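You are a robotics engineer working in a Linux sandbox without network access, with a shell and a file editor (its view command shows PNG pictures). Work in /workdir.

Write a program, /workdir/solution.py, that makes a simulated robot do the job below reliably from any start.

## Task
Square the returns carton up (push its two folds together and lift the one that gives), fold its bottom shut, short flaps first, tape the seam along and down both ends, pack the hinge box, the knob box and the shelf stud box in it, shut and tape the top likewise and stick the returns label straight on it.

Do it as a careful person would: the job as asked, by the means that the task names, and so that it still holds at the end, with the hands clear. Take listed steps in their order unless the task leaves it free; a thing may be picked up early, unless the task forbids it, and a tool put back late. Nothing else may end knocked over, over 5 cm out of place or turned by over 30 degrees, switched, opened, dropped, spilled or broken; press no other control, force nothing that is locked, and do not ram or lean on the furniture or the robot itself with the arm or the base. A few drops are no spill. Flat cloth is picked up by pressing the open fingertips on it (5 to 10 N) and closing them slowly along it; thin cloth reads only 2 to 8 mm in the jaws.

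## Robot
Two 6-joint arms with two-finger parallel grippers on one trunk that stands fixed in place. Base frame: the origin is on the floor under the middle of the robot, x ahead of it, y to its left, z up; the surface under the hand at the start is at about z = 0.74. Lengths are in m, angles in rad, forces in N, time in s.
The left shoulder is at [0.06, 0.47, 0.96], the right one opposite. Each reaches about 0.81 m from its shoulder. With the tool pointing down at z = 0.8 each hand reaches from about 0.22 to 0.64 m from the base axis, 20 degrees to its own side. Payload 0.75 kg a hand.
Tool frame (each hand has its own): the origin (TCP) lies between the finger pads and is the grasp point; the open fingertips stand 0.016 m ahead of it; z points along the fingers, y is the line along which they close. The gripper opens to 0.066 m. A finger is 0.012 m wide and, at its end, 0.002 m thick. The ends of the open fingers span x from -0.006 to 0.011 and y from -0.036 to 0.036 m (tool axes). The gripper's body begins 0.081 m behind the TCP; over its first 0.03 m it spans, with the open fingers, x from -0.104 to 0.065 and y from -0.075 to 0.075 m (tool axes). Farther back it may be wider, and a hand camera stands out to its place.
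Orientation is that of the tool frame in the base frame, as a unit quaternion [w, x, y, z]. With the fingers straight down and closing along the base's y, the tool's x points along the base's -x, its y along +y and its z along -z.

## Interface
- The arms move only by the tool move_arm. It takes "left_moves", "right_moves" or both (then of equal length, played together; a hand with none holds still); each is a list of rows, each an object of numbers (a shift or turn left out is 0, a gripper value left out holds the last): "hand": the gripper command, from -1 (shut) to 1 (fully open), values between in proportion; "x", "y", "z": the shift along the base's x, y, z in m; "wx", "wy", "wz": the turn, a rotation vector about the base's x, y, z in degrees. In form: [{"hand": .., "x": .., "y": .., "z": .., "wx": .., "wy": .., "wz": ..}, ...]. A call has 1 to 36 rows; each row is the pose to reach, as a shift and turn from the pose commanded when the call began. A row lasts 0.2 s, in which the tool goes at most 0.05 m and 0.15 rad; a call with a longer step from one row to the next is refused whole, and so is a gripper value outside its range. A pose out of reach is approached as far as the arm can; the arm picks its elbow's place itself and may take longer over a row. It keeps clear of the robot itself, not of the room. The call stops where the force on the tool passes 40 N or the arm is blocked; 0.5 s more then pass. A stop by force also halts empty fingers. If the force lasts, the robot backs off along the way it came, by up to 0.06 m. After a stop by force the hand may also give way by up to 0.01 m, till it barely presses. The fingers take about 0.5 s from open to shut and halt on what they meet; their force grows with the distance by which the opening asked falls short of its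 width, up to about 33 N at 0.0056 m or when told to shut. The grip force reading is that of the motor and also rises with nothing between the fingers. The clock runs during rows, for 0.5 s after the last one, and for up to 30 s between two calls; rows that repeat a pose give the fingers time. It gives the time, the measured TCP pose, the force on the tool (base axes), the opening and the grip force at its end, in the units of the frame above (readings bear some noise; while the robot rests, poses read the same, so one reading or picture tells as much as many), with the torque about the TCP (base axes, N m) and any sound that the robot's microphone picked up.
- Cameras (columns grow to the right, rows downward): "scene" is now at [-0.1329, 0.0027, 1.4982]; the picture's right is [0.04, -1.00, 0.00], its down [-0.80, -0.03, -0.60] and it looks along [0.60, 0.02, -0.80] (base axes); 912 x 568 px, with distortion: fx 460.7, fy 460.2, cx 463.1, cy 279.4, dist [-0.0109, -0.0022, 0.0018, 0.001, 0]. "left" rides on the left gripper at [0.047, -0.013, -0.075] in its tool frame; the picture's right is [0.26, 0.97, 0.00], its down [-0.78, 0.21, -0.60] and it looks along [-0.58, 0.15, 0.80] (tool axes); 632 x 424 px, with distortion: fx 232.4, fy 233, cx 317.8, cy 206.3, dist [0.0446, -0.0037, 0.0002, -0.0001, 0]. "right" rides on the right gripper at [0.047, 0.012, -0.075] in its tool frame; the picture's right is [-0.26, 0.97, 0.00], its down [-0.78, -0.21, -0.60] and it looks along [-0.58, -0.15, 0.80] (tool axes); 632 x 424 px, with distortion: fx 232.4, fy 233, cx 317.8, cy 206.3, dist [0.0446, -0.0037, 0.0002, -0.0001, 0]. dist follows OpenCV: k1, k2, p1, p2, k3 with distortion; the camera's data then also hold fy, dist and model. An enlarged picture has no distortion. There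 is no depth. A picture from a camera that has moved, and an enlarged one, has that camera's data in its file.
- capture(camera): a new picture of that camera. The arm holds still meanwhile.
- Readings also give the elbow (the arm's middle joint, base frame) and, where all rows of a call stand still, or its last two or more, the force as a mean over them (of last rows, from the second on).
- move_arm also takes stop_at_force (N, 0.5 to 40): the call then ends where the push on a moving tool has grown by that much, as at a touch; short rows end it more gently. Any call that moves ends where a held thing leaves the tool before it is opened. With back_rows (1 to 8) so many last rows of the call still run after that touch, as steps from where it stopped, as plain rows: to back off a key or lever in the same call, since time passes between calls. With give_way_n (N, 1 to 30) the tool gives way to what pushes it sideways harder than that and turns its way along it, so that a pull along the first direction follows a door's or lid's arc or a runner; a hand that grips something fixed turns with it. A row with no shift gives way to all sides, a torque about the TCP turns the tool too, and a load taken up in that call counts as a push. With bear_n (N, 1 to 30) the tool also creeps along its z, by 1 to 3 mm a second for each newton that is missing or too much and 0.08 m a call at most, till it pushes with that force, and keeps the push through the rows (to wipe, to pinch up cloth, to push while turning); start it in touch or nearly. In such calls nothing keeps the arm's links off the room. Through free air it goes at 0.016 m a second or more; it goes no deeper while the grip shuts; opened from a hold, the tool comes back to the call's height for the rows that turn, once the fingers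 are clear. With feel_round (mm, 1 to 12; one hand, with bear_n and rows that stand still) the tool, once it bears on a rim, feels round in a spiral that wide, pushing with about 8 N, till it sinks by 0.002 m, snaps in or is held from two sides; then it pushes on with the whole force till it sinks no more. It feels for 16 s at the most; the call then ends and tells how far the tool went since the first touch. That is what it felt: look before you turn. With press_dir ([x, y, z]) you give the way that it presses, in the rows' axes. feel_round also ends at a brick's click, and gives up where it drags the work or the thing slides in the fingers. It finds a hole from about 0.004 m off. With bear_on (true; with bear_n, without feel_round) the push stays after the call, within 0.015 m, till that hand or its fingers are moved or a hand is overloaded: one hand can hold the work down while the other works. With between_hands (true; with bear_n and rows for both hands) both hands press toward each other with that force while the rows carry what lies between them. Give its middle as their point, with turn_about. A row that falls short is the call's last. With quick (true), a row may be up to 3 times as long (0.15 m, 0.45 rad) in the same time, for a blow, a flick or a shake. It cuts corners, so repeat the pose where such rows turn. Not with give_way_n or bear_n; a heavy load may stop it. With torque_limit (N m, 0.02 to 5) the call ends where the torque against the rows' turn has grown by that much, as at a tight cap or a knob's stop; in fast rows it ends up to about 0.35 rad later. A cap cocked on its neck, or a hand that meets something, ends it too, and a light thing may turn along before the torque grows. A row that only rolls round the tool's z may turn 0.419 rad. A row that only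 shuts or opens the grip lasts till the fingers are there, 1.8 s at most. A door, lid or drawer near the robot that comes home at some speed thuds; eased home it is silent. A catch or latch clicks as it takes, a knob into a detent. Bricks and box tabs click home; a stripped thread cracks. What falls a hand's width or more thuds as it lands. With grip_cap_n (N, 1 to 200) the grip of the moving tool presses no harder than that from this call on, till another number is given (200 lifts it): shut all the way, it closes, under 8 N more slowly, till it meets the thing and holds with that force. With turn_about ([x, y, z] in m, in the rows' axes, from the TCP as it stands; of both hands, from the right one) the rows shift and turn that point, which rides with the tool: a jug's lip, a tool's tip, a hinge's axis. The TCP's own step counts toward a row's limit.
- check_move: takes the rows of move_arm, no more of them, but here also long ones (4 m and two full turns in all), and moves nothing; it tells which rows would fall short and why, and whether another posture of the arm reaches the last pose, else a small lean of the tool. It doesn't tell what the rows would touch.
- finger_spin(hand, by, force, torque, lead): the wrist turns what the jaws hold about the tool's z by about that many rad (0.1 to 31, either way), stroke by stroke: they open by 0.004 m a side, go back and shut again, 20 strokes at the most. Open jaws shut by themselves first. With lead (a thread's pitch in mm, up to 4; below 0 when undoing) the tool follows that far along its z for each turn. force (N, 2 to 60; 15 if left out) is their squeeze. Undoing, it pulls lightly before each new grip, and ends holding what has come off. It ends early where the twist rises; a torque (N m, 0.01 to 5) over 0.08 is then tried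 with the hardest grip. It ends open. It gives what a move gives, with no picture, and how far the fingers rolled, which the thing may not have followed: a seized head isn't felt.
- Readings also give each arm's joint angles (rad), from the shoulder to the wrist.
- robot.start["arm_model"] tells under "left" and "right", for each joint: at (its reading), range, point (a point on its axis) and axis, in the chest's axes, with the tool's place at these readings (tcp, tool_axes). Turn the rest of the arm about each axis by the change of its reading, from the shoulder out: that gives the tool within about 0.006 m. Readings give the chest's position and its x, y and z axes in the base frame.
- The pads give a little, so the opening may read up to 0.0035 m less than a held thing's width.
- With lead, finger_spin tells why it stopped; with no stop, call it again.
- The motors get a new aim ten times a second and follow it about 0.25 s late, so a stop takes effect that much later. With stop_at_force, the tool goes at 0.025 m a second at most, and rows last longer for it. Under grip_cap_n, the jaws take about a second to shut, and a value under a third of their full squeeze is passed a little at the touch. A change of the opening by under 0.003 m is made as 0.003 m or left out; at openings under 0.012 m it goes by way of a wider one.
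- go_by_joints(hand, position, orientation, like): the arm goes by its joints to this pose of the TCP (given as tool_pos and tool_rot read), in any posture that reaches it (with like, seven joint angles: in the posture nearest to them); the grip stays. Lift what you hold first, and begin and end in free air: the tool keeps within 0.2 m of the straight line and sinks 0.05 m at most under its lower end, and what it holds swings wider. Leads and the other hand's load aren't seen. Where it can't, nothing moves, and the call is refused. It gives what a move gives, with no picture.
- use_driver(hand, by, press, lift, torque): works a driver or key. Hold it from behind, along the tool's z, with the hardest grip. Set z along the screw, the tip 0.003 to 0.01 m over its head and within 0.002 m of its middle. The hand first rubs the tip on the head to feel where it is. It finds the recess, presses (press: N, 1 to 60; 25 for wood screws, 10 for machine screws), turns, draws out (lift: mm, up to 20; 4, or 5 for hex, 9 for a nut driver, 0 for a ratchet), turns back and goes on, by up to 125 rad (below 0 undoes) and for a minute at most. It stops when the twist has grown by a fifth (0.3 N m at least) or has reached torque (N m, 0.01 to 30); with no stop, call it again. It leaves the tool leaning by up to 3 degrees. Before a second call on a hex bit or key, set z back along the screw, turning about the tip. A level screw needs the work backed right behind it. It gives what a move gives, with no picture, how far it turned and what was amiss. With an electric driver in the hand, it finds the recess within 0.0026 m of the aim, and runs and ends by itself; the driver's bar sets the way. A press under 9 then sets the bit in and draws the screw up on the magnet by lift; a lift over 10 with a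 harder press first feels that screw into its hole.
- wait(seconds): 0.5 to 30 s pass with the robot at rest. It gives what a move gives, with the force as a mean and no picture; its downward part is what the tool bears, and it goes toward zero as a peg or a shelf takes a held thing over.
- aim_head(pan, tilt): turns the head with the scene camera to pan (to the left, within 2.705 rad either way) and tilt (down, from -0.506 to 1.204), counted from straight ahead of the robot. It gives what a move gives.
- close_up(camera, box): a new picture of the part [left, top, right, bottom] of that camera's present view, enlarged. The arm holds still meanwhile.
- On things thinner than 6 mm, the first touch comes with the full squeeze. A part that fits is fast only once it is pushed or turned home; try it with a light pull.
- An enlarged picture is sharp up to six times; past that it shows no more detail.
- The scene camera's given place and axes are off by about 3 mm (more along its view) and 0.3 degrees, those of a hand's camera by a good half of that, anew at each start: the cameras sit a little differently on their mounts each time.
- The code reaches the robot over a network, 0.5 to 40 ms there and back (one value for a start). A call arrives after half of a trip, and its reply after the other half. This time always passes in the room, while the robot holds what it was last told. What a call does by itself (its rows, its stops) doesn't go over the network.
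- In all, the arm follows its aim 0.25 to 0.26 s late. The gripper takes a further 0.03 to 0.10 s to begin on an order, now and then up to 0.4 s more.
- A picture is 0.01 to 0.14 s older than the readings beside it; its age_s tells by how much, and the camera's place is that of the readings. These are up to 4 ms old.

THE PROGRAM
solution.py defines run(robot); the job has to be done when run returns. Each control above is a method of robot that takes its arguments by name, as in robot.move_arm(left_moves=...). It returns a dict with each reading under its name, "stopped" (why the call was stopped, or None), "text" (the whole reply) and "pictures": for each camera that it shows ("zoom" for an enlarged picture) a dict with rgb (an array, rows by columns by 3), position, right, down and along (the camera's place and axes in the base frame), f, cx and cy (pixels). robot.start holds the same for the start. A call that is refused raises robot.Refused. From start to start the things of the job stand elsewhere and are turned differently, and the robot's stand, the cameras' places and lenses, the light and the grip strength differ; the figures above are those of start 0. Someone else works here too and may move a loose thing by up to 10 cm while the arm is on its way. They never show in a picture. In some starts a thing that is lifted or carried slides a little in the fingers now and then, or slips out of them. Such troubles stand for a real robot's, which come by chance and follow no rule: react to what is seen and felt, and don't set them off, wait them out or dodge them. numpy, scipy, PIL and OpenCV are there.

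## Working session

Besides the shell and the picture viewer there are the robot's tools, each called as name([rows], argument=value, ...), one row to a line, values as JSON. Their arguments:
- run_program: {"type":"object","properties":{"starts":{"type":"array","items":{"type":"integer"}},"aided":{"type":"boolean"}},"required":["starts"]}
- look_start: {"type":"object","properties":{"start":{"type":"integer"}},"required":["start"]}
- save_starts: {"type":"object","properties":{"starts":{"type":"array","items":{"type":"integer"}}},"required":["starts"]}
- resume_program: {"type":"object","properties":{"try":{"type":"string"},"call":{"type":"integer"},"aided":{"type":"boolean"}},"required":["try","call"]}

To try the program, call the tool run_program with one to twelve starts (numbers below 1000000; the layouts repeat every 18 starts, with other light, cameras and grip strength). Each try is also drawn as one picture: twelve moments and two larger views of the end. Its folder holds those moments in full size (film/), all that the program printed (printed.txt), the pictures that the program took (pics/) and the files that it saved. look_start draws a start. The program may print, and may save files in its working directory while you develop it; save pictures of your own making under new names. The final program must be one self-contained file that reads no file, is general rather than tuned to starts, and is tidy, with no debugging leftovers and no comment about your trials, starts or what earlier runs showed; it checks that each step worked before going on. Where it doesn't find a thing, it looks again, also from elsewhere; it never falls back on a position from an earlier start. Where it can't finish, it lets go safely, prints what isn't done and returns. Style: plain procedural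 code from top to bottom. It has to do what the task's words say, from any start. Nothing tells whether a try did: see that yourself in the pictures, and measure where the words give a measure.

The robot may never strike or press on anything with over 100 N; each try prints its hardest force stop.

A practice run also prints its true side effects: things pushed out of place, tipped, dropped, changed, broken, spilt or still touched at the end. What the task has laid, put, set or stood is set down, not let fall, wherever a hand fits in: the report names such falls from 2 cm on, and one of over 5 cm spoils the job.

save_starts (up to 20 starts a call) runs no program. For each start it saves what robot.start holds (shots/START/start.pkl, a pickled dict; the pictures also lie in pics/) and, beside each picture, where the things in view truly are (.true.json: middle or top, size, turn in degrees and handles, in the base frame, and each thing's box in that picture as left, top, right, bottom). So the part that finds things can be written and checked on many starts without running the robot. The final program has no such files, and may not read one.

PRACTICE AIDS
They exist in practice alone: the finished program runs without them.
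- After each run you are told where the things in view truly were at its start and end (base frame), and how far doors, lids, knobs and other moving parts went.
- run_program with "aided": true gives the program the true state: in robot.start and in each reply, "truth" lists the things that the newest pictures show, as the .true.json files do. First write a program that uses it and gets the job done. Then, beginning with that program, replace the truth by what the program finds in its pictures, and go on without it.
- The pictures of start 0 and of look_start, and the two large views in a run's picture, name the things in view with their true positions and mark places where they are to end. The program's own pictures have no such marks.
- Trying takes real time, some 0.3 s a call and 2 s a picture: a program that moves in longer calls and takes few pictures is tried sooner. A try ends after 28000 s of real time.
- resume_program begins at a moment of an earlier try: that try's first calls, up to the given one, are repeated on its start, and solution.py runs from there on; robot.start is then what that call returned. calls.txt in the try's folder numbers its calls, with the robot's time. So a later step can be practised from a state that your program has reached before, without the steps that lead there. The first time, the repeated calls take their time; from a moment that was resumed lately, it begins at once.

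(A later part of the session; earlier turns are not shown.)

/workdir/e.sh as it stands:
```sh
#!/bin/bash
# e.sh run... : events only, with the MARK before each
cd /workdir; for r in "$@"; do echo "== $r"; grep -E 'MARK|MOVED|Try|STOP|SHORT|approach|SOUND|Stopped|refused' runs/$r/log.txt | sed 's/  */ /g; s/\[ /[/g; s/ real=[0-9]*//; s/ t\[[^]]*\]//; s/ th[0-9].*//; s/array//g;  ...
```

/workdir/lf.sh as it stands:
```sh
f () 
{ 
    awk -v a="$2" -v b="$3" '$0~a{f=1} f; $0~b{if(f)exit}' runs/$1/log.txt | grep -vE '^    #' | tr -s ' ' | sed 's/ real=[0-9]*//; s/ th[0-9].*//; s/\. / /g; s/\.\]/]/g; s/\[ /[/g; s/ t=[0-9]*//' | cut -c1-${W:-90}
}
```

```bash
cd /workdir && cat src/g_bottom.py src/h_tape.py src/i_tape.py
```

```text
# ------------------------------------------------- squaring and the bottom

def drag_flat(goal, goal_yaw):
    """Slides the flat carton with a fingertip of each hand; if one cannot reach it, with the other's on its middle."""
    F, yaw = S['carton']

    def best_way(hand, spots):
        options = [[dragging(hand, F + (goal - F) * k * FLAT + turn(Z, yaw + (goal_yaw - yaw) * k) @ (*spot, 0.008), lean, swerve)
                    for k in np.linspace(0, 1, 9)] for lean in (20, 35, 50) for swerve in (0, 35, -35) for spot in spots]
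        room, best = easiest(hand, options, obstacles('carton'))
        return room, hand, options[best]

    plans = [best_way(hand, [(-along * SIDE[hand], across) for across in (0, -0.085, 0.085) for along in (0.11, 0.15, 0.07)])
             for hand in HANDS]
    if min(plans)[0] < 0.003:
        plans = [max(best_way(hand, [(0, 0)]) for hand in HANDS)]
    ways = {hand: way for _, hand, way in plans}
    approach(**{hand: shifted(way[0], Z * 0.025) for hand, way in ways.items()})
    require(press(list(ways), 0.011), 'the fingertips have not met the flat carton')
    ends = {hand: measured(hand)[0] + way[-1][0] - way[0][0] for hand, way in ways.items()}
    for i in range(1, 9):
        move(**{hand: shifted(way[i], aim(hand)[0] - way[i - 1][0] + relief(hand, 16)) for hand, way in ways.items()}, speed=0.06)
    for _ in range(3):
        move(**{hand: aim(hand, np.clip(ends[hand] - measured(hand)[0], -0.015, 0.015) * FLAT + relief(hand, 16))
                for hand in ways}, speed=0.06)
    move(**{hand: aim(hand, Z * 0.05 - lag(hand) * FLAT) for hand in ways})
    S['carton'] = at_height(goal, TABLE), goal_yaw if len(ways) == 2 else yaw


def place_flat():
    F, yaw = see_flat()
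    goal, goal_yaw, best = choose(to_square, (-90, -80, -100), F, obstacles('carton'))
    for _ in range(5):
        if suits(to_square, F, yaw, best) and abs(yaw + 90) < 18:
            return
        drag_flat(goal, goal_yaw)
        F, yaw = see_flat()


def fold_span():
    """How far the fingertips of the two hands are apart."""
    tips = [p + R @ TIP for p, R, _ in map(measured, HANDS)]
    return np.linalg.norm(tips[0] - tips[1])


def close_in(u):
    """The right fingertips skim the table, where they would jam, and push the carton against the left ones, which stay on it."""
    floor = measured('right')[0][2] + 0.00005 * force('right')[2]
    for _ in range(36):
        height = measured('right')[0][2] - floor
        if height < 0.0005 or force('right')[2] > 12:
            step = Z * 0.002
        elif lag('right') @ u > -0.013 and force('right') @ u < 14:
            step = Z * 0.6 * (0.002 - height) + relief('right', 8) - u * 0.004
        else:
            return
        move(aim('left', relief('left', 9)), aim('right', step), speed=0.03)
    raise RuntimeError('the fingertips have not met the folds')


def push_folds():
    """Pushes the two folds together and lifts the right one, until the carton opens into a tube."""
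    place_flat()
    F, yaw = S['carton']
    u = heading(yaw)
    approach(*[shifted(pose, Z * 0.028) for pose in at_folds(F, yaw, 0.014)])
    require(press(HANDS, 0.005, hardest=11), 'the fingertips have not met the table')
    close_in(u)
    move(right=aim('right', Z * 0.085 - u * 0.016), speed=0.06)
    span = fold_span()
    for _ in range(24):
        if fold_span() < span - 0.01 or not move(aim('left', relief('left', 12)), aim('right', Z * 0.001 - u * 0.004), speed=0.012):
            break
    require(fold_span() < span - 0.006, 'the folds do not give')
    move(aim('left', (0.008 - lag('left') @ u) * u), aim('right', (-0.012 - lag('right') @ u) * u), speed=0.05)
    (left, R, _), (right, _, _) = measured('left'), measured('right')
    F = at_height(left + R @ TIP + u * 0.185, TABLE)
    F += heading(yaw + 90) * ((right - left) @ heading(yaw + 90))
    retrim('left', aim('left')[0] - at_folds(F, yaw, 0)[0][0])
    S['trim']['right'] = -u * 0.008, S['trim']['right'][1]
    require(move_both([at_folds(F, yaw, 0, skew) for skew in (42, 55, 70, 80, 88)], speed=0.05), 'the walls do not rise')
    call('wait', seconds=20)
    move([aim('left', Z * up - u * back) for up, back in ((0.03, 0.008), (0.06, 0.012), (0.08, 0.035))],
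         [at_folds(F, yaw, gap, skew)[1] for gap, skew in ((0.005, 70), (0.005, 55), (0.04, 45))], speed=0.08)
    S['carton'] = F, yaw
    require(see_lying(0) > 28, 'the carton has stayed flat')


def lying_tube(x, y, yaw, skew):
    """The carton on its front wall, whose walls have risen from where it lay flat around (x, y)."""
    return lying_panels(*(vec(x, y, 0) + heading(yaw) * 0.075 * (cos(skew) - 1))[:2], yaw, skew)


def see_lying(stiffness):
    """Finds the lying tube; gives the angle at which its walls stand."""
    return see_carton(lying_tube, TABLE, (45,), (10,), vec(0, 0, 0, stiffness))[0]


def stand_up():
    """Lifts the lying tube by its upper bottom flap and stands it on its top flaps."""
    stand_clear(['left'])
    skew = see_lying(0.03)
    F, yaw = S['carton']
    O = choose(to_stand, [-90], F, obstacles('carton'))[0] + BOTTOM
    hinge = upper_hinge(F, yaw, skew) + (heading(yaw + 90) - Z) * 0.003 * (1 + S['misses']['flap'])
    pinch = on_flap(hinge, yaw, 45, 0.8)
    over_edge = hinge - heading(yaw + 90) * 0.058 + Z * 0.004, pinch[1], 0.8
    approach(right=shifted(over_edge, -0.048 * pinch[1][:, 2] - heading(yaw + 90) * 0.01))
    move(right=over_edge, speed=0.08)
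    move(right=[on_flap(hinge, yaw, 20, -1)[:1] + (pinch[1], -1)] + [gripping(pinch, -1)] * 4, speed=0.04, grip_cap_n=20)
    way = standing_up(O, skew)
    half = (pinch[0] + way[0][0]) / 2 + Z * 0.01, part_turn(pinch[1], way[0][1], 0.5), -1
    require(move(right=[half] + way, speed=0.08), 'the tube has slipped or caught')
    grip(['right'], 0.3)
    move(right=raised('right', aim('right'), 0.05))
    S['blocks']['carton'].append(block(O, -90, 0.33, 0.13, BOTTOM_UP + 0.13))
    stand_clear(['right'])
    picture, steps = look_close(O, 0.46), (0.01, 0.01, 4, 8)
    if (find_carton(picture, lying_tube, (F[0], F[1], yaw, skew), steps)[1]
            > find_carton(picture, lambda *values: standing_panels(BOTTOM_UP, *values, 0, 0, 0, 0), (O[0], O[1], -90, skew), steps)[1]):
        S['misses']['flap'] += 1
        raise RuntimeError('the tube is still lying')
    S['carton'], S['skew'] = (O, -90), skew


def make_square():
    """Pinches both short flaps and bends the walls past square, by more than they spring back.

    The tube is left a shade over square: from there it cannot sag back under the push on its flaps.
    """
    spring, rest = 60, 93
    skew, bends = see_tube(S['skew'])
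    goal, _, best = choose(to_fold_short, [-90], S['carton'][0], obstacles('carton'))
    for _ in range(6):
        O, yaw = S['carton']
        if abs(skew - rest - 0.5) < 3 and suits(to_fold_short, O, yaw, best):
            return
        pair = short_flap_pinch(O, yaw, skew, 12, 0.5, bends)
        approach(*[shifted(pose, Z * 0.048) for pose in pair])
        move_both([pair], speed=0.08)
        landed = min(lag(hand)[2] for hand in HANDS) < -0.02
        if not landed:
            grip(HANDS, -1)
        held = not landed and min(opening(hand) for hand in HANDS) > 0.001
        if held:
            bend = lambda *angles: move_both([short_flap_pinch(goal + BOTTOM + Z * 0.005, -90, angle, 3, -1)
                                              for angle in angles], speed=0.1)
            if skew < rest - 2.5:
                require(bend((skew + 90) / 2, 90, 90 + spring / 2, 90 + spring), 'the walls do not give')
                call('wait', seconds=15)
                bend(90 + spring / 2)
                spring = min(spring + 6, 70)
            bend(rest)
            nudge(HANDS, -Z * 0.007)
            S['carton'], skew = (goal + BOTTOM, -90), rest
        grip(HANDS, 0.3)
        move(*[raised(hand, aim(hand), 0.05) for hand in HANDS])
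        stand_clear()
        skew, bends = see_tube(skew)
    require(abs(skew - 90) < 7, 'the carton does not stay square')


def lay_short_flaps():
    """Lays the short bottom flaps down with open fingers, which keep the loose tube square meanwhile."""
    see_tube(93)
    O, yaw = S['carton']
    folds = first_folds(O, yaw)
    approach(*[shifted(pose, Z * 0.04) for pose in folds[0]])
    require(move_both(folds, speed=0.07), 'the short flaps do not give')
    call('wait', seconds=5)
    move_both([folding(O, heading(yaw), 0.11, *stage) for stage in ((100, 0.04, 38), (70, 0.045, 38), (35, 0.06, 38),
                                                                    (-10, 0.08, 38))], speed=0.1)
    S['flaps'] = 0, 70


def sink_short_flaps():
    """Bends the short bottom flaps far in and holds them, so that they spring back no higher than level."""
    folds = deep_folds(*see_standing())
    approach(*[shifted(pose, Z * 0.03) for pose in folds[0]])
    require(move_both(folds, speed=0.06), 'the short flaps do not give')
    call('wait', seconds=20)
    move_both([folds[3], folds[1], [shifted(pose, Z * 0.04) for pose in folds[0]]], speed=0.1)
    S['flaps'] = 0, 90


# ------------------------------------------------------ turning and shutting

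def stroke(goal_yaw, over, goal):
    """Takes the carton by two corners, slides it to over and turns it toward goal_yaw; once there, slides it to goal."""
    O, yaw = S['carton']
    shut = min(S['flaps']) >= 90
    room = lambda a: min(ease(hand, [pose], obstacles('carton'))[0] for hand, pose in zip(HANDS, turning(O, yaw, a, 0.028, shut)))
    corner, by = max(((a, np.clip(a + goal_yaw - yaw, min(a, 42), max(a, 138)) - a)
                      for a in yaw + 45 + 90 * np.arange(-8, 9) if 35 < a < 145),
                     key=lambda option: (min(room(option[0]), -0.008), abs(option[1]) + 100 * room(option[0])))
    last = abs(yaw + by - goal_yaw) < 1
    over, goal = (O + goal) / 2 if last and abs(by) < 30 else over, at_height(goal if last else over, O[2])
    stage = lambda place, turned, gap: turning(at_height(place, O[2]), yaw + turned, corner + turned, gap, shut)
    approach(*stage(O, 0, 0.028))
    move_both([stage(O, 0, 0.008)], speed=0.08)
    pinch_between(heading(corner), 0.011 if shut else 0.005)
    gap = (aim('left')[0] - aim('right')[0] - np.subtract(*[pose[0] for pose in stage(O, 0, 0)])) @ heading(corner) / 2
    require(move_both([stage(over, by * k, gap) for k in np.linspace(0, 1, 2 + int(abs(by) / 12))]
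                      + [stage(goal, by, gap)], speed=0.08), 'the carton does not slide')
    miss = np.mean([pose[0] - measured(hand)[0] for hand, pose in zip(HANDS, stage(goal, by, gap))], axis=0)
    move_both([stage(goal + miss, by, gap), stage(goal + miss / 2, by, 0.035)], speed=0.08)
    S['carton'] = goal, yaw + by


def arrange(needs, yaws, extra=0):
    """Slides and turns the standing carton until it suits a step; extra turns it end for end on the way."""
    O, yaw = see_standing()
    blocks = obstacles('carton')
    over = choose(to_turn(O[2], min(S['flaps']) >= 90), [0], O, blocks)[0]
    goal, goal_yaw, best = choose(needs, yaws, O, blocks)
    ends = 180 * np.floor((yaw - goal_yaw + 100) / 180) + extra
    for _ in range(8):
        by = goal_yaw + ends - yaw
        if (abs(by) < 6 and np.linalg.norm(goal - O * FLAT) < 0.009
                or abs(by) < (25 if len(yaws) > 1 else 6) and suits(needs, O, yaw - ends, best)):
            break
        persist(stroke, goal_yaw + ends, over, goal)
        halfway = (yaw + 2 * S['carton'][1]) / 3
        O, yaw = see_standing()
        yaw = halfway + wrap(yaw - halfway, 180)
        S['carton'] = O, yaw
    require(abs(goal_yaw + ends - yaw) < 30, 'the carton does not turn')
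    S['carton'] = O, yaw - ends
    return S['carton']


def spread_flaps():
    """Bends the long flaps outward, so that the hands can reach into the carton from its sides."""
    O, yaw = see_standing()
    spreads = spreading(O, yaw)
    approach(*spreads[0])
    require(move_both(spreads[1:], speed=0.08), 'the long flaps do not spread')
    call('wait', seconds=2)
    move_both([beside(O, yaw, 0.13, 0.07, 35), beside(O, yaw, 0.15, 0.14, 40)], speed=0.12)
    S['flaps'] = -62, S['flaps'][1]


def fold_short():
    """Bends the short flaps far in and holds them, so that they spring back no higher than level."""
    O, yaw = see_standing()
    folds = short_folds(O, yaw)
    approach(*[shifted(pose, Z * 0.045) for pose in folds[0]])
    bear_through(folds, 0.05)
    down = all(measured(hand)[0][2] < pose[0][2] + 0.012 for hand, pose in zip(HANDS, folds[-1]))
    call('wait', seconds=20 if down else 0.5)
    ease_off()
    move_both([folds[-4], folds[-7], [shifted(pose, Z * 0.06) for pose in folds[-10]]], speed=0.1)
    S['flaps'] = S['flaps'][0], 90 if down else 50
    require(down, 'a short flap has not gone down')


def crease_long(backer, last):
    """One hand bends its long flap down to an angle while the other backs the carton.

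    An arm gives far under the level push. What makes up for that is taken back as the flap goes down, lest the
    fingertips shoot over its edge.
    """
    see_standing()
    for angle in np.linspace(0, last, 13):
        most = np.interp(angle, (35, 70), (0.045, 0.012))
        for hand, (dp, dR) in S['trim'].items():
            S['trim'][hand] = dp - dp * FLAT * (1 - most / max(np.hypot(*dp[:2]), most)), dR
        require(bear_through([closing(*S['carton'], angle, backer)], 0.07), 'a long flap does not give')


def draw_back(lift):
    """Brings the hands back beside the carton, the left one lifted off its flap first."""
    ways = [[aim(hand, Z * up), shifted(pose, Z * up / 2), pose]
            for hand, pose, up in zip(HANDS, closing(*S['carton'], -45), (lift, 0))]
    ease_off()
    move(*ways, speed=0.12)


def hold_seam():
    """While the right hand keeps its long flap down, the left lays the other one down and takes both over."""
    O, yaw = see_standing()
    n = heading(yaw + 90)
    move(left=[shifted(holding_seam(O, yaw, 0.075), n * 0.09), holding_seam(O, yaw, 0.075)], speed=0.12)
    settle(['left'])
    move(left=holding_seam(O, yaw, 0.02), speed=0.05)
    move(left=retrim('left', (aim('left')[0] - measured('left')[0]) * FLAT), speed=0.05)
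    move(left=holding_seam(O, yaw, -0.018), speed=0.05)
    move(right=[aim('right', Z * 0.06 - n * 0.02), aim('right', Z * 0.1 - n * 0.11)], speed=0.12)
    S['flaps'] = 90, 90
    O, yaw = see_standing()
    p, R, _ = measured('left')
    tips = p + R @ TIP_EDGE - lid(O)
    if tips @ heading(yaw + 90) > -0.003 or tips[2] > 0.016 or flap_raised():
        S['flaps'] = 38, 90
        raise RuntimeError('a long flap has sprung up')
    S['busy']['left'] = 'seam'


def flap_raised():
    """Whether the carton looks more as if a long flap had sprung up than as if it were shut."""
    (O, yaw), picture = S['carton'], look_close(lid(S['carton'][0]), 0.46)
    shut, *sprung = [find_carton(picture, lambda x, y, yaw: standing_panels(O[2], x, y, yaw, 90, *flaps, 90, 90),
                                 (O[0], O[1], yaw), (0.01, 0.01, 4))[1] for flaps in ((90, 90), (40, 90), (90, 40), (15, 90), (90, 15))]
    return max(sprung) > shut + 0.012


def fold_long():
    """Folds the long flaps down and leaves the left hand on them.

    Pushed from one side, a steep flap would tip the carton over; pushed both at once all the way, one would
    give and the carton slide off that way. So they are started together and then bent one at a time.
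    """
    folds = long_folds(*see_standing())
    approach(*folds[0])
    if S['flaps'][0] < 12:
        S['flaps'] = 0, 80
        require(bear_through(folds[1:], 0.055), 'the long flaps jam on the short ones')
        S['flaps'] = 12, 90
        draw_back(0)
    crease_long('right', 84)
    S['flaps'] = 25, 90
    draw_back(0.08)
    crease_long('left', 96)
    S['flaps'] = 60, 90
    hold_seam()


# ---------------------------------------------------------------- the tape

def gun_way(gun):
    """The margin of the way of rolling this gun upright that suits the right arm best, and that way."""
    ways = [rolling_up(gun, swerve) for swerve in (-30, -45, -15, -60, 0)]
    room, best = easiest('right', ways, obstacles('gun'))
    return room, ways[best]


def carry_gun(poses, **options):
    require(move(right=poses, **options) and opening('right') > 0.01, 'the tape gun has slipped or caught')


def grip_gun(gun, pose):
    """Grips the handle of the lying gun in a pose, once the hand's camera has shown that the gun is still there."""
    travel(right=gripping(shifted(pose, Z * 0.07), 0.6))
    found = find_gun(look('right'))
    require(not found or same_lie(found, gun, 0.02, 9), 'the tape gun has been moved')
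    move(right=shifted(gripping(pose, 0.6), Z * 0.032), speed=0.1)
    settle(['right'])
    require(lower('right', pose, 0.018), 'a finger has landed on the tape gun')
    grip(['right'], -1)
    require(0.011 < opening('right') < 0.024, 'the fingers have missed the handle of the tape gun')
    del S['blocks']['gun']


def same_lie(a, b, shift, turned):
    """Whether the gun lies on the same side in both places, and no more than this shifted and turned."""
    return a[3] == b[3] and np.hypot(a[0] - b[0], a[1] - b[1]) < shift and abs(wrap(a[2] - b[2])) < turned


def drag_gun(goal):
    """Slides the gun some way toward goal, with a fingertip on its hub."""
    middle, R = lying_gun(*S['tape gun'])
    hub, by = middle + R @ ROLL + Z * GUN_HALF, unit(lying_gun(*goal)[0] - middle) * 0.2
    require(any(slide('right', 'gun', hub, by * share, 0.019) for share in (1, 0.5)), 'the tape gun lies out of reach')
    return see_gun()


def hang_gun(goal):
    """Lifts the gun by the end of its handle, so that it swings down, and lays it at goal, on either side."""
    gun = see_gun()
    ways = [hanging(gun, (goal[0], goal[1], goal[2] + askew, goal[3]), side, lean)
            for askew in (0, 16, -16) for lean in (0, 20, -20) for side in (1, -1)]
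    room, best = easiest('right', ways, obstacles('gun'))
    if room < -0.005:
        return drag_gun(goal)
    way = ways[best]
    grip_gun(gun, way[0])
    S['busy']['right'] = 'hanging gun'
    carry_gun(way[1:3], speed=0.1)
    S['load']['right'] = (drum(-Z * 0.17, 0.07, 0.26) @ way[2][1])
    travel(right=way[3])
    for pose in way[4:]:
        carry_gun(pose, speed=0.07)
        require(lag('right')[2] > -0.02, 'the tape gun does not lie down')
    grip(['right'], 0.6)
    S['busy']['right'], S['load']['right'] = None, ()
    nudge(['right'], Z * 0.08)
    stand_clear(['right'])
    return see_gun()


def ready_gun():
    """Finds the gun and, if it has fallen badly, brings it back. Where somebody else has moved it, that is its place."""
    before, gun = S['tape gun'], see_gun()
    if 'gun home' not in S or not S['gun astray'] and not same_lie(before, gun, 0.02, 9):
        S['gun home'] = gun
    home = S['gun home']
    for _ in range(7):
        if not same_lie(gun, home, 0.03, 24) and not (same_lie(gun, home, 1, 60) and gun_way(gun)[0] > 0):
            S['gun astray'] = True
            gun = hang_gun(home)
    require(gun[3] == home[3], 'the tape gun does not turn over')
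    return gun


def take_gun():
    S['gun in hand'] = GUN_AS_TAKEN
    gun = ready_gun()
    way = gun_way(gun)[1]
    grip_gun(gun, way[0])
    S['busy']['right'], S['load']['right'], S['gun astray'] = 'tape gun', gun_load(), True
    carry_gun(way[1:], spin=24)


def put_gun_back():
    for again in (False, True, True):
        if again:
            take_gun()
        S['gun in hand'] = GUN_AS_TAKEN
        way = gun_way(S['gun home'])[1]
        travel(right=way[-1])
        carry_gun([shifted(pose, Z * 0.002) for pose in way[-2::-1]], speed=0.08, spin=24)
        grip(['right'], 0.4)
        S['busy']['right'], S['load']['right'] = None, ()
        nudge(['right'], Z * 0.08)
        stand_clear(['right'])
        S['gun astray'] = not same_lie(see_gun(), S['gun home'], 0.03, 20)
        if not S['gun astray']:
            return
    raise RuntimeError('the tape gun is not back in its place')


def roller_point():
    p, R, _ = measured('right')
    return p + R @ roller_in_hand()


def twist():
    """The torque that the roller's load puts on the grip: above zero on the lid, below zero on the far wall."""
    return S['reading']['right_ft_torque'] @ heading(S['carton'][1] + 90)


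def sight_gun(touching=False):
    """Measures from the head how far aside the gun hangs in the hand; with the roller on the lid, also where it is."""
    p, R, _ = measured('right')
    offset, in_hand = gun_in_hand()
    (O, yaw), picture = S['carton'], look_close(p + R @ offset, 0.36)
    n, top = heading(yaw + 90), draw(picture, [cuboid(lid(O), turn(Z, yaw), vec(0.235, 0.16, 0))]) > 0
    found = find_hanging_gun(picture, p + R @ offset, R @ in_hand, top)
    require(found, 'the tape gun is not in the hand')
    seen, hangs = found
    level = lid(O)[2] + 0.012 if touching else roller_point()[2]
    shift = on_level(picture, project(picture, seen), level) - roller_point()
    roller = roller_point() + n * (shift @ n) + Z * shift[2]
    S['gun in hand'] = R.T @ (roller - hangs @ ROLLER - p), R.T @ hangs
    S['load']['right'] = gun_load()


def land_roller():
    """Presses the roller on the far half of the seam, and learns from that where it really is."""
    travel(right=taping(*S['carton'], 0.07, 0.055))
    sight_gun()
    carry_gun(taping(*S['carton'], 0.07, 0.035), speed=0.1)
    settle(['right'])
    for _ in range(30):
        if twist() > ROLLING_TWIST - 0.07 or force('right')[2] > 12:
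            return sight_gun(touching=True)
        carry_gun(aim('right', -Z * np.clip(0.02 * (ROLLING_TWIST - twist()), 0.003, 0.006)), speed=0.05)
    raise RuntimeError('the roller has not met the lid')


def tape_top(first, last):
    """Rolls along the seam out to first and back to last, with an even push, and steers the roller as it goes."""
    O, yaw = S['carton']
    u, n = heading(yaw), heading(yaw + 90)
    land_roller()
    landed = lag('right')
    for along, way in ((first, 1), (last, -1)):
        for _ in range(16):
            miss, given = lid(O) + u * along - roller_point(), lag('right') - landed
            lacking = min(0.015 * (ROLLING_TWIST - twist()), 0.012 + given[2], 0.004)
            if miss @ u * way < 0.004 or miss[2] > (-0.004 if way > 0 else 0.004) or abs(given @ u) > 0.025:
                break
            carry_gun(aim('right', -Z * lacking + n * 0.6 * (miss @ n) + u * np.clip(miss @ u, -0.012, 0.012)), speed=0.05)
    carry_gun(aim('right', Z * 0.075 - (lag('right') - landed) * FLAT), speed=0.1)


def press_wall(unloaded, load, down):
    """Presses the roller on the far wall until the twist has grown by load or the grip gives, and rolls it down.

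    The arm gives most across its own length, so the push is aimed that way lest the roller drift aside.
    Fingers that are pried apart let the gun swing to the left, so the aim moves right as they open.
    """
    O, yaw = S['carton']
    u, n, soft = heading(yaw), heading(yaw + 90), heading(bearing(roller_point() - shoulder('right')) + 90)
    push = -(soft * (soft @ u) + 0.2 * u) / ((soft @ u) ** 2 + 0.2)
    sinking, gripped = False, opening('right')
    for _ in range(40):
        borne, pried = unloaded - twist(), opening('right') - gripped
        miss = lid(O) - Z * 0.006 - n * (0.003 + 2 * pried) - roller_point()
        if pried > (0.0028 if sinking else 0.0015) or miss @ u > -0.07:
            load = min(load, borne)
        sinking = sinking or borne > load - 0.05
        if sinking and miss[2] > down:
            break
        step = push * np.clip(0.02 * (load - borne), -0.002, 0.005) if sinking or borne > 0.17 else -u * 0.005
        carry_gun(aim('right', step + n * 0.4 * (miss @ n) + Z * (-0.005 if sinking else 0.5 * miss[2])), speed=0.05)


def tape_wall():
    """Backs the carton with the left hand and tapes its far wall.

    The gun leans so that its weight adds to the push, which a weak grip alone could not bear. It may swing
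    aside in the fingers as it meets the wall, so it is sighted again after a first light push.
    """
    O, yaw = S['carton']
    land_roller()
    carry_gun([taping(O, yaw, *spot) for spot in ((0.07, 0.045), (0.146, 0.04, WALL_TILT))], speed=0.1)
    if S['busy']['left']:
        nudge(['left'], Z * 0.05)
        S['busy']['left'] = None
    travel(left=backing(O, yaw, 0.02))
    move(backing(O, yaw, -0.002), taping(O, yaw, 0.146, -0.006, WALL_TILT), speed=0.08)
    settle(['right'])
    clear, unloaded = aim('right'), twist()
    press_wall(unloaded, 0.55, -1)
    follow_carton()
    sight_gun()
    n = heading(S['carton'][1] + 90)
    aside = (lid(S['carton'][0]) - roller_point()) @ n
    if abs(aside) > 0.006:
        carry_gun([clear, shifted(clear, n * aside)], speed=0.08)
    press_wall(unloaded, WALL_TWIST, 0.038)
    S['trim']['right'] = Z * GUN_SAG, S['trim']['right'][1]
    carry_gun([taping(O, yaw, *spot) for spot in ((0.15, -0.04, WALL_TILT), (0.15, 0.05, WALL_TILT), (0.08, 0.08, 95))], speed=0.1)
    move(left=[backing(O, yaw, 0.015), shifted(backing(O, yaw, 0.015), Z * 0.06)], speed=0.1)


def tape_gaps():
    """Looks at the seam: the places along its top that lack tape, and whether the near wall has its tape."""
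    O, yaw = S['carton']
    return find_tape(look_close(lid(O) - heading(yaw) * 0.025, 0.29), O, yaw)


def tape_half(gaps, wall):
    """Tapes gaps in the far half of the seam, while the left hand holds the carton, and if asked the far wall."""
    if S['busy']['left']:
        nudge(['left'], -Z * max(0.018 + lag('left')[2], 0), speed=0.05)
    elif gaps:
        hold_carton()
    take_gun()
    follow_carton()
    for beyond in (0.007, 0.013, 0.019):
        if gaps:
            tape_top(max(gaps) + beyond, min(gaps) - beyond / 2)
            O, yaw = S['carton']
            carry_gun(shifted(taping(O, yaw, 0.1, 0.07), -heading(yaw + 90) * 0.08))
            follow_carton()
            gaps[:] = [along for along in tape_gaps()[0] if along > 0]
    require(len(gaps) < 3, 'the tape does not take')
    if wall:
        tape_wall()
    put_gun_back()


def hold_carton():
    approach(left=holding_seam(*see_standing(), 0.025))
    require(press(['left'], 0.018), 'the left hand has missed the carton')
    S['busy']['left'] = 'seam'


def tape_seam():
    """Tapes the far half, turns the carton end for end and goes on so, until both ends have been seen taped."""
    far_wall, far_gaps = False, list(SEAM_SPOTS[5:])
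    for _ in range(11):
        if far_gaps or not far_wall:
            persist(tape_half, far_gaps, not far_wall, hands=['right'])
            let_go(['left'])
        stand_clear()
        see_standing()
        gaps, near_wall = tape_gaps()
        if far_wall and near_wall and not gaps:
            return
        arrange(to_tape(S['carton'][0][2]), SEAM_YAWS, 180)
        far_wall, far_gaps = near_wall, [-along for along in gaps if along < 0]
    raise RuntimeError('the tape has gaps')
```

```bash
cd /workdir && cat src/j_pack.py src/k_label.py src/z_run.py
```

```text
# ---------------------------------------------------------------- packing

def turn_over():
    """Lifts the carton between the hands, rolls it upright and sets it down where it is to be packed."""
    if S['carton'][0][2] == BOTTOM_UP:
        goal, goal_yaw, _ = choose(to_pack, SEAM_YAWS, S['carton'][0], obstacles('carton'))
        O, yaw = arrange(to_lift, [goal_yaw])
        way = flipping(O, yaw, goal + TOP, goal_yaw, -0.016)
        approach(*rolling_over(O, yaw, 180, 0.03, -10))
        require(move_both(way[:1], speed=0.04), 'the hands have caught on the carton')
        require(move_both(way[1:-2], speed=0.08, spin=29), 'the carton has caught on something')
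        S['flaps'] = 0, 0
        note_carton(goal + TOP, goal_yaw, standing_panels(UPRIGHT, 0, 0, 0, 90, 0, 0, 0, 0))
        if move_both(way[-2:-1], speed=0.07):
            move_both(way[-1:], speed=0.04)
        require(move_both(releasing(*S['carton']), speed=0.08), 'a hand has caught on something')
    O, yaw = see_standing()
    if len(find_tape(look_close(O + Z * 0.1, 0.26), at_height(O, BOTTOM_UP), yaw)[0]) < 4:
        S['carton'], S['flaps'] = (at_height(O, BOTTOM_UP), yaw), (90, 90)
        raise RuntimeError('the carton has not turned over')


def pack_box(name, along, above):
    see_box(name)
    for _ in range(3):
        if box_grasp('left', *S[name], obstacles(name))[0] > 0.002 or not shift_box(name):
            break
    take_box('left', name, box_grasp('left', *S[name], obstacles(name))[1])
    O, yaw = see_standing()
    way = entering(O, yaw)
    travel(left=way[0])
    require(move(left=way[1:] + [in_carton(O, yaw, along / 2, 0.085)], speed=0.12), 'the %s has slipped' % name)
    settle(['left'])
    move(left=in_carton(O, yaw, along, 0.045 + above / 2), speed=0.08)
    settle(['left'])
    set_down('left', in_carton(O, yaw, along, above))
    move(left=[in_carton(O, yaw, along, 0.045 + above / 2), in_carton(O, yaw, along / 2, 0.085)], speed=0.14)
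    shows = box_inside(look('left'), name, O, yaw)
    move(left=way[::-1], speed=0.14)
    require(shows > 0.06, 'the %s is not in the carton' % name)


# --------------------------------------------------------------- the label

def label_ways():
    """The ways of pinching the label and peeling it off that suit the left arm, the straightest first."""
    ways = [[at_feeder(S['label'], along + 0.005 * S['misses']['label'], above, pitch, swerve) for along, above in (
        (-0.025, 0.008), (0.015, -0.001), (0.009, 0.004), (-0.004, 0.028), (-0.034, 0.12))]
        for swerve in (0, -15, 15) for pitch in (25, 35, 45)]
    margins = [ease('left', way, obstacles('feeder', 'carton'))[0] for way in ways]
    return [way for way, room in zip(ways, margins) if room > min(0.008, max(margins) - 0.004)]


def see_laid_label():
    """Where the label lies on the lid while the left hand holds its near end."""
    spot = label_spot(*S['carton'])
    found = find_laid_label(look_close(spot, 0.22), spot, S['carton'][1], measured('left')[0][2] - spot[2])
    require(found, 'the fingers have missed the label')
    return found


def take_label():
    """Pinches the label's free end, peels it off its feeder and lets its far end down on the lid."""
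    stand_clear()
    label = see_label()
    O, yaw = arrange(to_label, SEAM_YAWS)
    stand_clear(['right'])
    ways = label_ways()
    way = ways[easiest('left', ways, obstacles('feeder'), 0.012)[1]]
    travel(left=way[0])
    move(left=way[1], speed=0.05)
    settle(['left'])
    grip(['left'], -1)
    S['busy']['left'], S['load']['left'] = 'label', [vec(x, y * z, z) for x in (-0.04, 0.04) for y in (-0.2, 0.2) for z in (0.02, 0.11)]
    S['misses']['label'] += 1
    move(left=[gripping(pose, -1) for pose in way[2:]], speed=0.04)
    swerve = wrap(bearing(way[0][1][:, 2]) - label[1])
    travel(left=over_lid(O, yaw, 0.085, swerve))
    follow_carton()
    move(left=[over_lid(*S['carton'], above, swerve) for above in (0.085, 0.034)], speed=0.05)
    lower('left', over_lid(*S['carton'], 0.021, swerve))
    return see_laid_label()


def stick_label(middle, lies):
    """Aligns the label before it lies flat and its glue takes, sticks its far end down, lets go and presses it on all along."""
    O, yaw = S['carton']
    u, n, spot = heading(yaw), heading(yaw + 90), label_spot(O, yaw)
    for askew, aside in ((4, 0.012), (7, 0.02)):
        if abs(lies - yaw) > askew or abs((spot - middle) @ n) > aside:
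            aslant = turn(Z, yaw - lies)
            pose = middle + n * ((spot - middle) @ n) + aslant @ (measured('left')[0] - middle), aslant @ aim('left')[1], None
            move(left=[aim('left', Z * 0.04), shifted(pose, Z * 0.04), shifted(pose, Z * 0.012)], speed=0.05)
            lower('left', pose)
            middle, lies = see_laid_label()
    nudge(['left'], Z * (spot[2] + 0.012 - measured('left')[0][2]), speed=0.05)
    travel(right=dabbing(spot + u * 0.04 + Z * 0.025, yaw))
    require(press(['right'], 0.012), 'the fingertip has missed the label')
    grip(['left'], -0.6)
    p, R, _ = aim('left')
    move(left=[(p + (Z * 0.003 - u * 0.014) * k, turn(n, 5 * k) @ R, None) for k in (1, 2, 3)], speed=0.04)
    S['busy']['left'], S['load']['left'] = None, ()
    nudge(['left'], Z * 0.06, speed=0.06)
    stand_clear(['left'])
    for along in (0.02, 0, -0.02, -0.04, 0.05):
        move(right=[aim('right', Z * 0.05), dabbing(spot + u * along + Z * 0.012, yaw)], speed=0.1)
        press(['right'], 0.012)
    nudge(['right'], Z * 0.07)
    stand_clear(['right'])
    O, yaw = see_standing()
    found = find_laid_label(look_close(lid(O), 0.26), label_spot(O, yaw), yaw)
    require(found, 'the label is not on the carton')
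    require(abs(found[1] - yaw) < 10, 'the label has gone on crooked')


# ------------------------------------------------------------------ the job

def back_out(hand):
    """Lifts the hand a little; near the carton, so far that it and its load are clear of any flap."""
    points = hand_points([aim(hand)], S['load'][hand])[0]
    near = points[distance(points * FLAT, S['blocks'].get('carton', [])) < 0.03, 2]
    rise = max(S['carton'][0][2] + 0.135 - near.min(), 0.05) if len(near) else 0.05
    move(**{hand: raised(hand, aim(hand), rise)}, speed=0.12)


def let_go(hands=HANDS):
    """Lays down what the hands still hold, opens them and brings them to rest."""
    call('wait', seconds=1.5)
    for hand in hands:
        held = S['busy'][hand]
        if held == 'tape gun' and opening(hand) > 0.01 or held in BOXES and opening(hand) > 0.022:
            back_out(hand)
            try:
                put_gun_back() if held == 'tape gun' else put_box_back(hand)
                continue
            except RuntimeError:
                if S['busy'][hand] and opening(hand) > 0.01:
                    take_stock([hand], True)
                    press([hand], 0.006, 0.3)
        S['busy'][hand], S['load'][hand] = None, ()
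        if held != 'seam':
            grip([hand], max(jaws(opening(hand) + 0.02), 0))
    for hand in hands:
        back_out(hand)
    stand_clear(hands)


def persist(action, *arguments, hands=HANDS):
    """Runs an action that starts from what it sees; after trouble, lets go and runs it anew, three times in all."""
    for _ in range(2):
        try:
            return action(*arguments)
        except RuntimeError as trouble:
            print('Trying again, because', trouble)
            let_go(hands)
    return action(*arguments)


def square_up():
    persist(push_folds)
    persist(stand_up)
    persist(make_square)


def shut_bottom():
    if S['flaps'][1] < 70:
        lay_short_flaps()
    if S['flaps'][1] < 90:
        arrange(to_fold_short, [-90])
        sink_short_flaps()
    arrange(to_shut(BOTTOM_UP), SEAM_YAWS)
    fold_long()


def pack():
    clear_boxes(-0.01)
    persist(turn_over)
    persist(spread_flaps)
    for name, along, above in PACKING:
        persist(pack_box, name, along, above)


def shut_top():
    if S['flaps'][1] < 90:
        if S['flaps'][0] > -30:
            spread_flaps()
        fold_short()
    fold_long()


def run(robot):
    start_up(robot)
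    steps = [('finding the things', get_bearings), ('clearing the table', clear_boxes),
             ('squaring the carton up', square_up), ('folding its bottom shut', lambda: persist(shut_bottom)),
             ('taping its bottom', tape_seam), ('packing the boxes', pack),
             ('folding its top shut', lambda: persist(shut_top)), ('taping its top', tape_seam),
             ('labelling it', lambda: stick_label(*persist(take_label)))]
    try:
        while steps:
            steps[0][1]()
            del steps[0]
        print('The carton is packed, taped and labelled.')
    except RuntimeError as trouble:
        print('Stopped, because %s. Not done: %s.' % (trouble, ', '.join(what for what, _ in steps)))
        try:
            let_go()
        except RuntimeError as trouble:
            print('The hands are not at rest, because', trouble)
```

```bash
cd /workdir && sed -n 395,460p src/a_base.py; ./e.sh 150_start45 150_start48 150_start43
```

```text
    turns = Rotation.from_matrix(R[1:] @ np.swapaxes(R[:-1], 1, 2)).magnitude()
    rows = np.cumsum(np.r_[0, np.maximum(np.linalg.norm(np.diff(P, axis=0), axis=1) / 0.045, turns / 0.14)])
    shares = np.interp(np.linspace(0, rows[-1], int(rows[-1]) + 2)[1:], rows, np.linspace(0, 1, 101))
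    return [(p, R, None) for p, R in zip(*tool_poses(hand, a + np.outer(shares, b - a)))]


def raised(hand, pose, by):
    """The pose lifted, and drawn in toward the shoulder as far as the reach demands."""
    wrist = pose[0] + Z * by - TOOL * pose[1][:, 2] - shoulder(hand)
    excess = np.hypot(*wrist[:2]) - np.sqrt(max((REACH - 0.005 - 0.15 * by) ** 2 - wrist[2] ** 2, 0.04))
    return shifted(pose, Z * by - unit(wrist * FLAT) * max(excess, 0)) if by else pose


def route(hand, goal):
    """A way to the goal over all obstacles: back and up as far as needed, across and down."""
    start, load, bent_back = untrimmed(hand), S['load'][hand], S['reading'][hand + '_joint angles'][5] < 0
    blocks = obstacles() + [block(X, 0, 4, 4, TABLE)]
    room = lambda clouds: distance(clouds, blocks).min(1)
    thirds = lambda rows: np.concatenate([rows[:-1] + np.diff(rows, axis=0) * k / 3 for k in (1, 2, 3)])
    lifts = ((0, 0), (0.05, 0), (0.04, 0.04), (0.1, 0), (0.1, 0.04), (0.17, 0), (0.16, 0.04), (0.25, 0))
    best = None
    for ends in sorted(((a, b) for a in lifts for b in lifts), key=np.sum):
        over = [raised(hand, shifted(pose, -back * pose[1][:, 2]), up) for pose, (up, back) in zip((start, goal), ends)]
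        stations = [posture(hand, start, bent_back), posture(hand, over[0], bent_back),
                    posture(hand, over[1]), posture(hand, goal)]
        way = [start] + [pose for a, b in zip(stations, stations[1:]) if (a != b).any() for pose in swing(hand, a, b)] + [goal]
        places = thirds(np.array([pose[0] for pose in way]))
        wanted = [room(hand_points([pose], load)) - 0.004 + 0.25 * np.linalg.norm((places - pose[0]) * FLAT, axis=1)
                  for pose in (start, goal)]
        trailing = np.clip(places[:, 2] - max(start[0][2], goal[0][2]), 0, 0.028)[:, None, None] * Z
        lack = np.maximum(np.minimum(np.minimum(*wanted), 0.03) - room(thirds(hand_points(way, load)) - trailing), 0)
        fault = np.linalg.norm(lack) - 3 * min(ease(hand, over)[0] + 0.02, 0)
        if best is None or fault < best[0] - 0.002:
            best = fault, way
        if fault < 0.002:
            break
    return [gripping(pose, goal[2]) for pose in best[1][1:]]


def travel(left=None, right=None, exact=True):
    """Brings the hands to poses in free air; where an arm falls short of a row, it goes on from there."""
    goals = {hand: goal for hand, goal in zip(HANDS, (left, right)) if goal}
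    for _ in range(3):
        for hand in goals:
            S['trim'][hand] = Z * (GUN_SAG if S['busy'][hand] == 'tape gun' else 0), np.eye(3)
        if drive({hand: route(hand, offset(hand, goal, -1)) for hand, goal in goals.items()}, 0.24, 42):
            return settle(goals if exact else [])
        require(not any(word in str(S['stopped']) for word in ('force', 'something')), 'an arm has met something on its way')
    require(all(np.linalg.norm(measured(hand)[0] - goal[0]) < 0.025 for hand, goal in goals.items()), 'an arm falls short')


def rest_pose(hand):
    out = heading(35 * SIDE[hand])
    return at_height(shoulder(hand) + out * 0.27, 1.03), leaning(out, 0), 1


def stand_clear(hands=HANDS):
    if hands:
        travel(**{hand: rest_pose(hand) for hand in hands}, exact=False)


def press(hands, depth, most=0.1, hardest=20):
    """Lowers the hands from free air until each has stalled and is held back by depth. False if one meets nothing.

    An arm at rest may stick for the first 0.02 of its command, so that much is not taken for a touch.
    """
== 150_start45
[272:drag_flat] TRY the fingertips have not met the folds
[440:push_folds]  MOVED #441 shelf stud box [-1. 53. 0.] -27 hand 0.20
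 STOP #441 row 7 (left hand): the arm was blocked (hand on something outside)
TRY an arm has met something on its way
[1155:pack_box] TRY the knob box has landed on something
TRY the knob box is not under the hand
 MOVED #1216 knob box [-20. 7. 0.] -2 hand 0.04
 MOVED #1220 knob box [-13. 26. 2.] -51 hand 0.04
Stopped, because the fingers have missed the knob box. Not done: packing the boxes, folding its top shut, taping its top, labellin
== 150_start48
[56:get_bearings]  MOVED #75 knob box [-33. 4. 0.] 1 hand 0.04
[201:shift_box]  MOVED #216 hinge box [-9. 32. 0.] 1 hand 0.04
[863:spread_flaps]  STOP #879 row 1 (left hand): the held thing left the tool
TRY the shelf stud box has slipped
[965:pack_box]  STOP #981 row 10 (left hand): the held thing left the tool
TRY the knob box has slipped
 MOVED #997 shelf stud box [-18. 4. 3.] -2 hand 0.16
[1034:pack_box]  SHORT #1056 left (row 1: the arm would meet the robot's body; short by 0.01 m and 0.0 rad)
[1114:fold_long]  SHORT #1117 right (row 32: joint 5 at its end (1 is at the shoulder); short by 0.008 m and 0.157 rad)
 SHORT #1119 right (row 1: joint 5 at its end (1 is at the shoulder); short by 0.004 m and 0.087 rad)
 SHORT #1121 right (row 1: joint 5 at its end (1 is at the shoulder); short by 0.005 m and 0.087 rad)
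TRY an arm falls short
[1139:take_gun]  SHORT #1198 left (row 22: the arm would meet the robot's body; short by 0.028 m and 0.0 rad)
the robot refused go_by_joints: it found no way there; nothing moved
 SHORT #1199 left (row 1: the arm would meet the robot's body; short by 0.022 m and 0.017 rad)
the robot refused go_by_joints: it found no way there; nothing moved
 SHORT #1200 left (row 1: the arm would meet the robot's body; short by 0.024 m and 0.017 rad)
the robot refused go_by_joints: it found no way there; nothing moved
 SHORT #1201 left (row 1: the arm would meet the robot's body; short by 0.009 m and 0.0 rad)
the robot refused go_by_joints: it found no way there; nothing moved
 SHORT #1242 left (row 1: the arm would meet the robot's body; short by 0.011 m and 0.0 rad)
the robot refused go_by_joints: it found no way there; nothing moved
[1249:put_gun_back]  SHORT #1258 left (row 21: the arm would meet the robot's body; short by 0.036 m and 0.105 rad)
 SHORT #1261 left (row 1: the arm would meet the robot's body; short by 0.015 m and 0.035 rad)
 SHORT #1264 left (row 1: the arm would meet the robot's body; short by 0.016 m and 0.035 rad)
 approach #1266: truly None -> (([0.288, -0.033, 0.793]), (177.996)) seen (([0.284, -0.034, 0.792]), (-1.925)) m0.97
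TRY an arm falls short
 SHORT #1273 left (row 21: the arm would meet the robot's body; short by 0.04 m and 0.122 rad)
 SHORT #1276 left (row 1: the arm would meet the robot's body; short by 0.014 m and 0.035 rad)
 SHORT #1279 left (row 1: the arm would meet the robot's body; short by 0.015 m and 0.052 rad)
 approach #1281: truly None -> (([0.289, -0.033, 0.793]), (177.992)) seen (([0.284, -0.034, 0.792]), (-1.925)) m0.97
TRY an arm falls short
 SHORT #1285 left (row 2: the arm can't take that pose from this posture; short by 0.007 m and 0.0 rad)
 SHORT #1289 left (row 21: the arm would meet the robot's body; short by 0.04 m and 0.122 rad)
 SHORT #1292 left (row 1: the arm would meet the robot's body; short by 0.016 m and 0.052 rad)
 SHORT #1295 left (row 1: the arm would meet the robot's body; short by 0.016 m and 0.052 rad)
 approach #1297: truly None -> (([0.289, -0.034, 0.793]), (177.990)) seen (([0.284, -0.034, 0.792]), (-1.925)) m0.97
Stopped, because an arm falls short. Not done: taping its top, labelling it.
== 150_start43
[85:shift_box]  MOVED #102 knob box [27. 10. 0.] 0 hand 0.05
[167:shift_box]  MOVED #183 shelf stud box [-35. 5. 0.] 0 hand 0.04
[1204:fold_long]  SHORT #1207 right (row 33: joint 5 at its end (1 is at the shoulder); short by 0.01 m and 0.14 rad)
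 SHORT #1209 right (row 1: joint 5 at its end (1 is at the shoulder); short by 0.005 m and 0.087 rad)
 SHORT #1211 right (row 1: joint 5 at its end (1 is at the shoulder); short by 0.005 m and 0.087 rad)
TRY an arm falls short
[1418:arrange]  SHORT #1430 right (row 30: joint 5 at its end (1 is at the shoulder); short by 0.009 m and 0.14 rad)
 SHORT #1432 right (row 1: joint 5 at its end (1 is at the shoulder); short by 0.006 m and 0.087 rad)
 SHORT #1434 right (row 1: joint 5 at its end (1 is at the shoulder); short by 0.01 m and 0.105 rad)
TRY an arm falls short
```

```bash
cd /workdir && . ./lf.sh; W=220 f 150_start43 'MARK 1204' '#1215' | head -40; sed -n '1203,1216p' runs/150_start43/calls.txt | cut -c1-250; cat dev/rt3.py; cat dev/ld.py
```

```text
MARK 1204 fold_long O[0.439 0.042 0.792] y158.0 t[-0 -0 1]
 gun [0.586 -0.615] 17 no truth -1
 SHORT #1207 right hand out of reach, approached as far as the arm can: row 33 (row 33: joint 5 at its end (1 is at the shoulder); short by 0.01 m and 0.14 rad)
 SHORT #1209 right hand out of reach, approached as far as the arm can: row 1 (row 1: joint 5 at its end (1 is at the shoulder); short by 0.005 m and 0.087 rad)
 SHORT #1211 right hand out of reach, approached as far as the arm can: row 1 (row 1: joint 5 at its end (1 is at the shoulder); short by 0.005 m and 0.087 rad)
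Trying again, because an arm falls short
 gun [0.582 -0.613] -4 no truth 1
 gun by hand [0.575 -0.615] -4 err [-1 -5] 0.4
 gripped o20.0 miss[1 1 0] lag8 F1
MARK 1230 take_gun O[0.439 0.042 0.792] y158.0 t[-0 -0 1]
 carton #1231 [0.444 0.039] -21.4 [] m0.94 err [6 -4] 0.6
 sight #1235 roller [-0 -0 8] turn [-0 1 -0]
 sight #1251 roller [9 -1 5] turn [-0 1 -0]
 carton #1268 [0.445 0.039] -20.9 [] m0.95 err [7 -4] 1.1
 tape #1269 ....###### near wall False
 sight #1272 roller [9 -1 3] turn [0 1 -0]
 sight #1282 roller [10 -1 4] turn [0 1 -0]
 carton #1299 [0.445 0.039] -20.9 [] m0.77 err [7 -4] 1.1
 sight #1300 roller [9 -1 -2] turn [0 -0 -0]
 wall done
 gun [0.614 -0.613] -4 no truth 1
 gun [0.614 -0.613] -4 no truth 1
 gun by hand [0.607 -0.614] -3 err [-1 -5] 1.0
 gripped o19.6 miss[0 1 1] lag6 F4
MARK 1349 take_gun O[0.438 0.043 0.792] y159.0 t[-0 -0 1]
 gun [0.573 -0.607] -4 no truth 1
MARK 1356 put_gun_back O[0.438 0.043 0.792] y159.0 t[-0 -0 1]
 carton #1362 [0.446 0.039] -21.2 [] m0.98 
 tape #1363 ....###### near wall False
 carton #1364 [0.446 0.039] -20.9 [] m0.98 
 choose to_turn [0.44 0 ] 0 18
 choose to_tape [0.45 0.04] -20 30
 carton #1368 [0.445 0.039] -21.0 [] m0.98 err [7 -3] 0.0
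 stroke -> [0.44 0 ] 3
 carton #1378 [0.442 0.005] 2.7 [] m0.98 err [7 -3] -0.3
 carton #1382 [0.441 0.005] 3.0 [] m0.98 err [6 -2] 0.0
 stroke -> [0.44 0 ] 93
 carton #1391 [0.441 -0 ] 78.8 [] m0.98 err [6 -3] -0.2
 carton #1395 [0.441 -0.001] 78.7 [] m0.99 err [6 -3] -0.3
 stroke -> [0.44 0 ] 93
1203 1380.3 s close_up
1204 1380.7 s close_up
1205 1383.6 s move_arm
1206 1383.6 s close_up
1207 1391.2 s move_arm
1208 1391.9 s go_by_joints
1209 1393.0 s move_arm
1210 1393.7 s go_by_joints
1211 1394.7 s move_arm
1212 1395.5 s go_by_joints
1213 1397.5 s wait
1214 1399.0 s move_arm
1215 1400.1 s move_arm
1216 1405.7 s move_arm
exec(open('/workdir/dev/ld.py').read())
run,base,n=sys.argv[1],int(sys.argv[2]),int(sys.argv[3])
S.update(pickle.loads(pickle.load(open('runs/%s/states.pkl'%run,'rb'))[base]))
its=load(run); it=[i for i in its if i[0]==n][0]; nx=[i for i in its if i[0]>n][0]
S['reading']=nx[4]; goals={h:as_read(h) for h in HANDS}; c=nx[3]['carton']
S['reading']=it[4]; note_carton(*c,S['carton shape']); print(c); take_stock(HANDS,False)
for h in sys.argv[4:]:
    w=[untrimmed(h)]+route(h,gripping(goals[h],1))
    for p in w: pts=hand_points([p])[0]; d=distance(pts,S['blocks']['carton']); print(h,p[0],p[1][:,2].round(2),'carton %.0f pt %d'%(d.min()*1000,d.argmin()),'robot %.0f'%(distance(pts,S['blocks']['robot']).min()*1000))
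import pickle,sys,re,glob
exec(''.join(open(f).read() for f in sorted(glob.glob('/workdir/src/*.py'))))
np.set_printoptions(precision=3,suppress=True,linewidth=190)
def load(run):
    """[(call, picture as the program saw it, truth, state, reading)]"""
    out=[]
    try:
        st=pickle.load(open(sorted(glob.glob('/workdir/runs/'+run+'*'))[0]+'/states.pkl','rb')); d=pickle.loads(st[max(st)])
        S.update({k:d[k] for k in ('drawings','near edge','left edge') if k in d})
    except Exception as e: print(e)
    for n,pic,T,s,r in pickle.load(open(sorted(glob.glob('/workdir/runs/'+run+'*'))[0]+'/pics.pkl','rb')):
        out.append((n,pic,T,s,r))
    return out
def ready(item):
    n,pic,T,s,r=item; S.update({'eye offsets':np.zeros(6),'joint offsets':{h:np.zeros(6) for h in HANDS}}); S.update(s); S['reading']=r
    p=dict(pic,rgb=cv2.imdecode(pic['rgb'],1)); cam='scene'
    if p['rgb'].shape[0]==424 and p['f']<300: cam=min(HANDS,key=lambda h:np.linalg.norm(vec(*r[h+'_tool_pos'])-p['position']))
    p=true_view(p,cam)
    if 'dist' not in p: p.update(rgb=cv2.resize(p['rgb'],None,fx=.5,fy=.5,interpolation=cv2.INTER_AREA),f=p['f']/2,cx=p['cx']/2-.25,cy=p['cy']/2-.25)
    w=s.get(cam+' wood')
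    if w is None: w=wood_colour(p,at_height(measured(cam)[0],TABLE)+np.stack(np.meshgrid(*[np.arange(-.15,.15,0.005)]*2,0),-1)[:,:,0])
    return sort_colours(p,w)
def pic(run,n): 
    it=[i for i in load(run) if i[0]==n][0]; return ready(it),it[2]

def state(run,n):
    S.update(pickle.loads(pickle.load(open(sorted(glob.glob('/workdir/runs/'+run+'*'))[0]+'/states.pkl','rb'))[n]))
```

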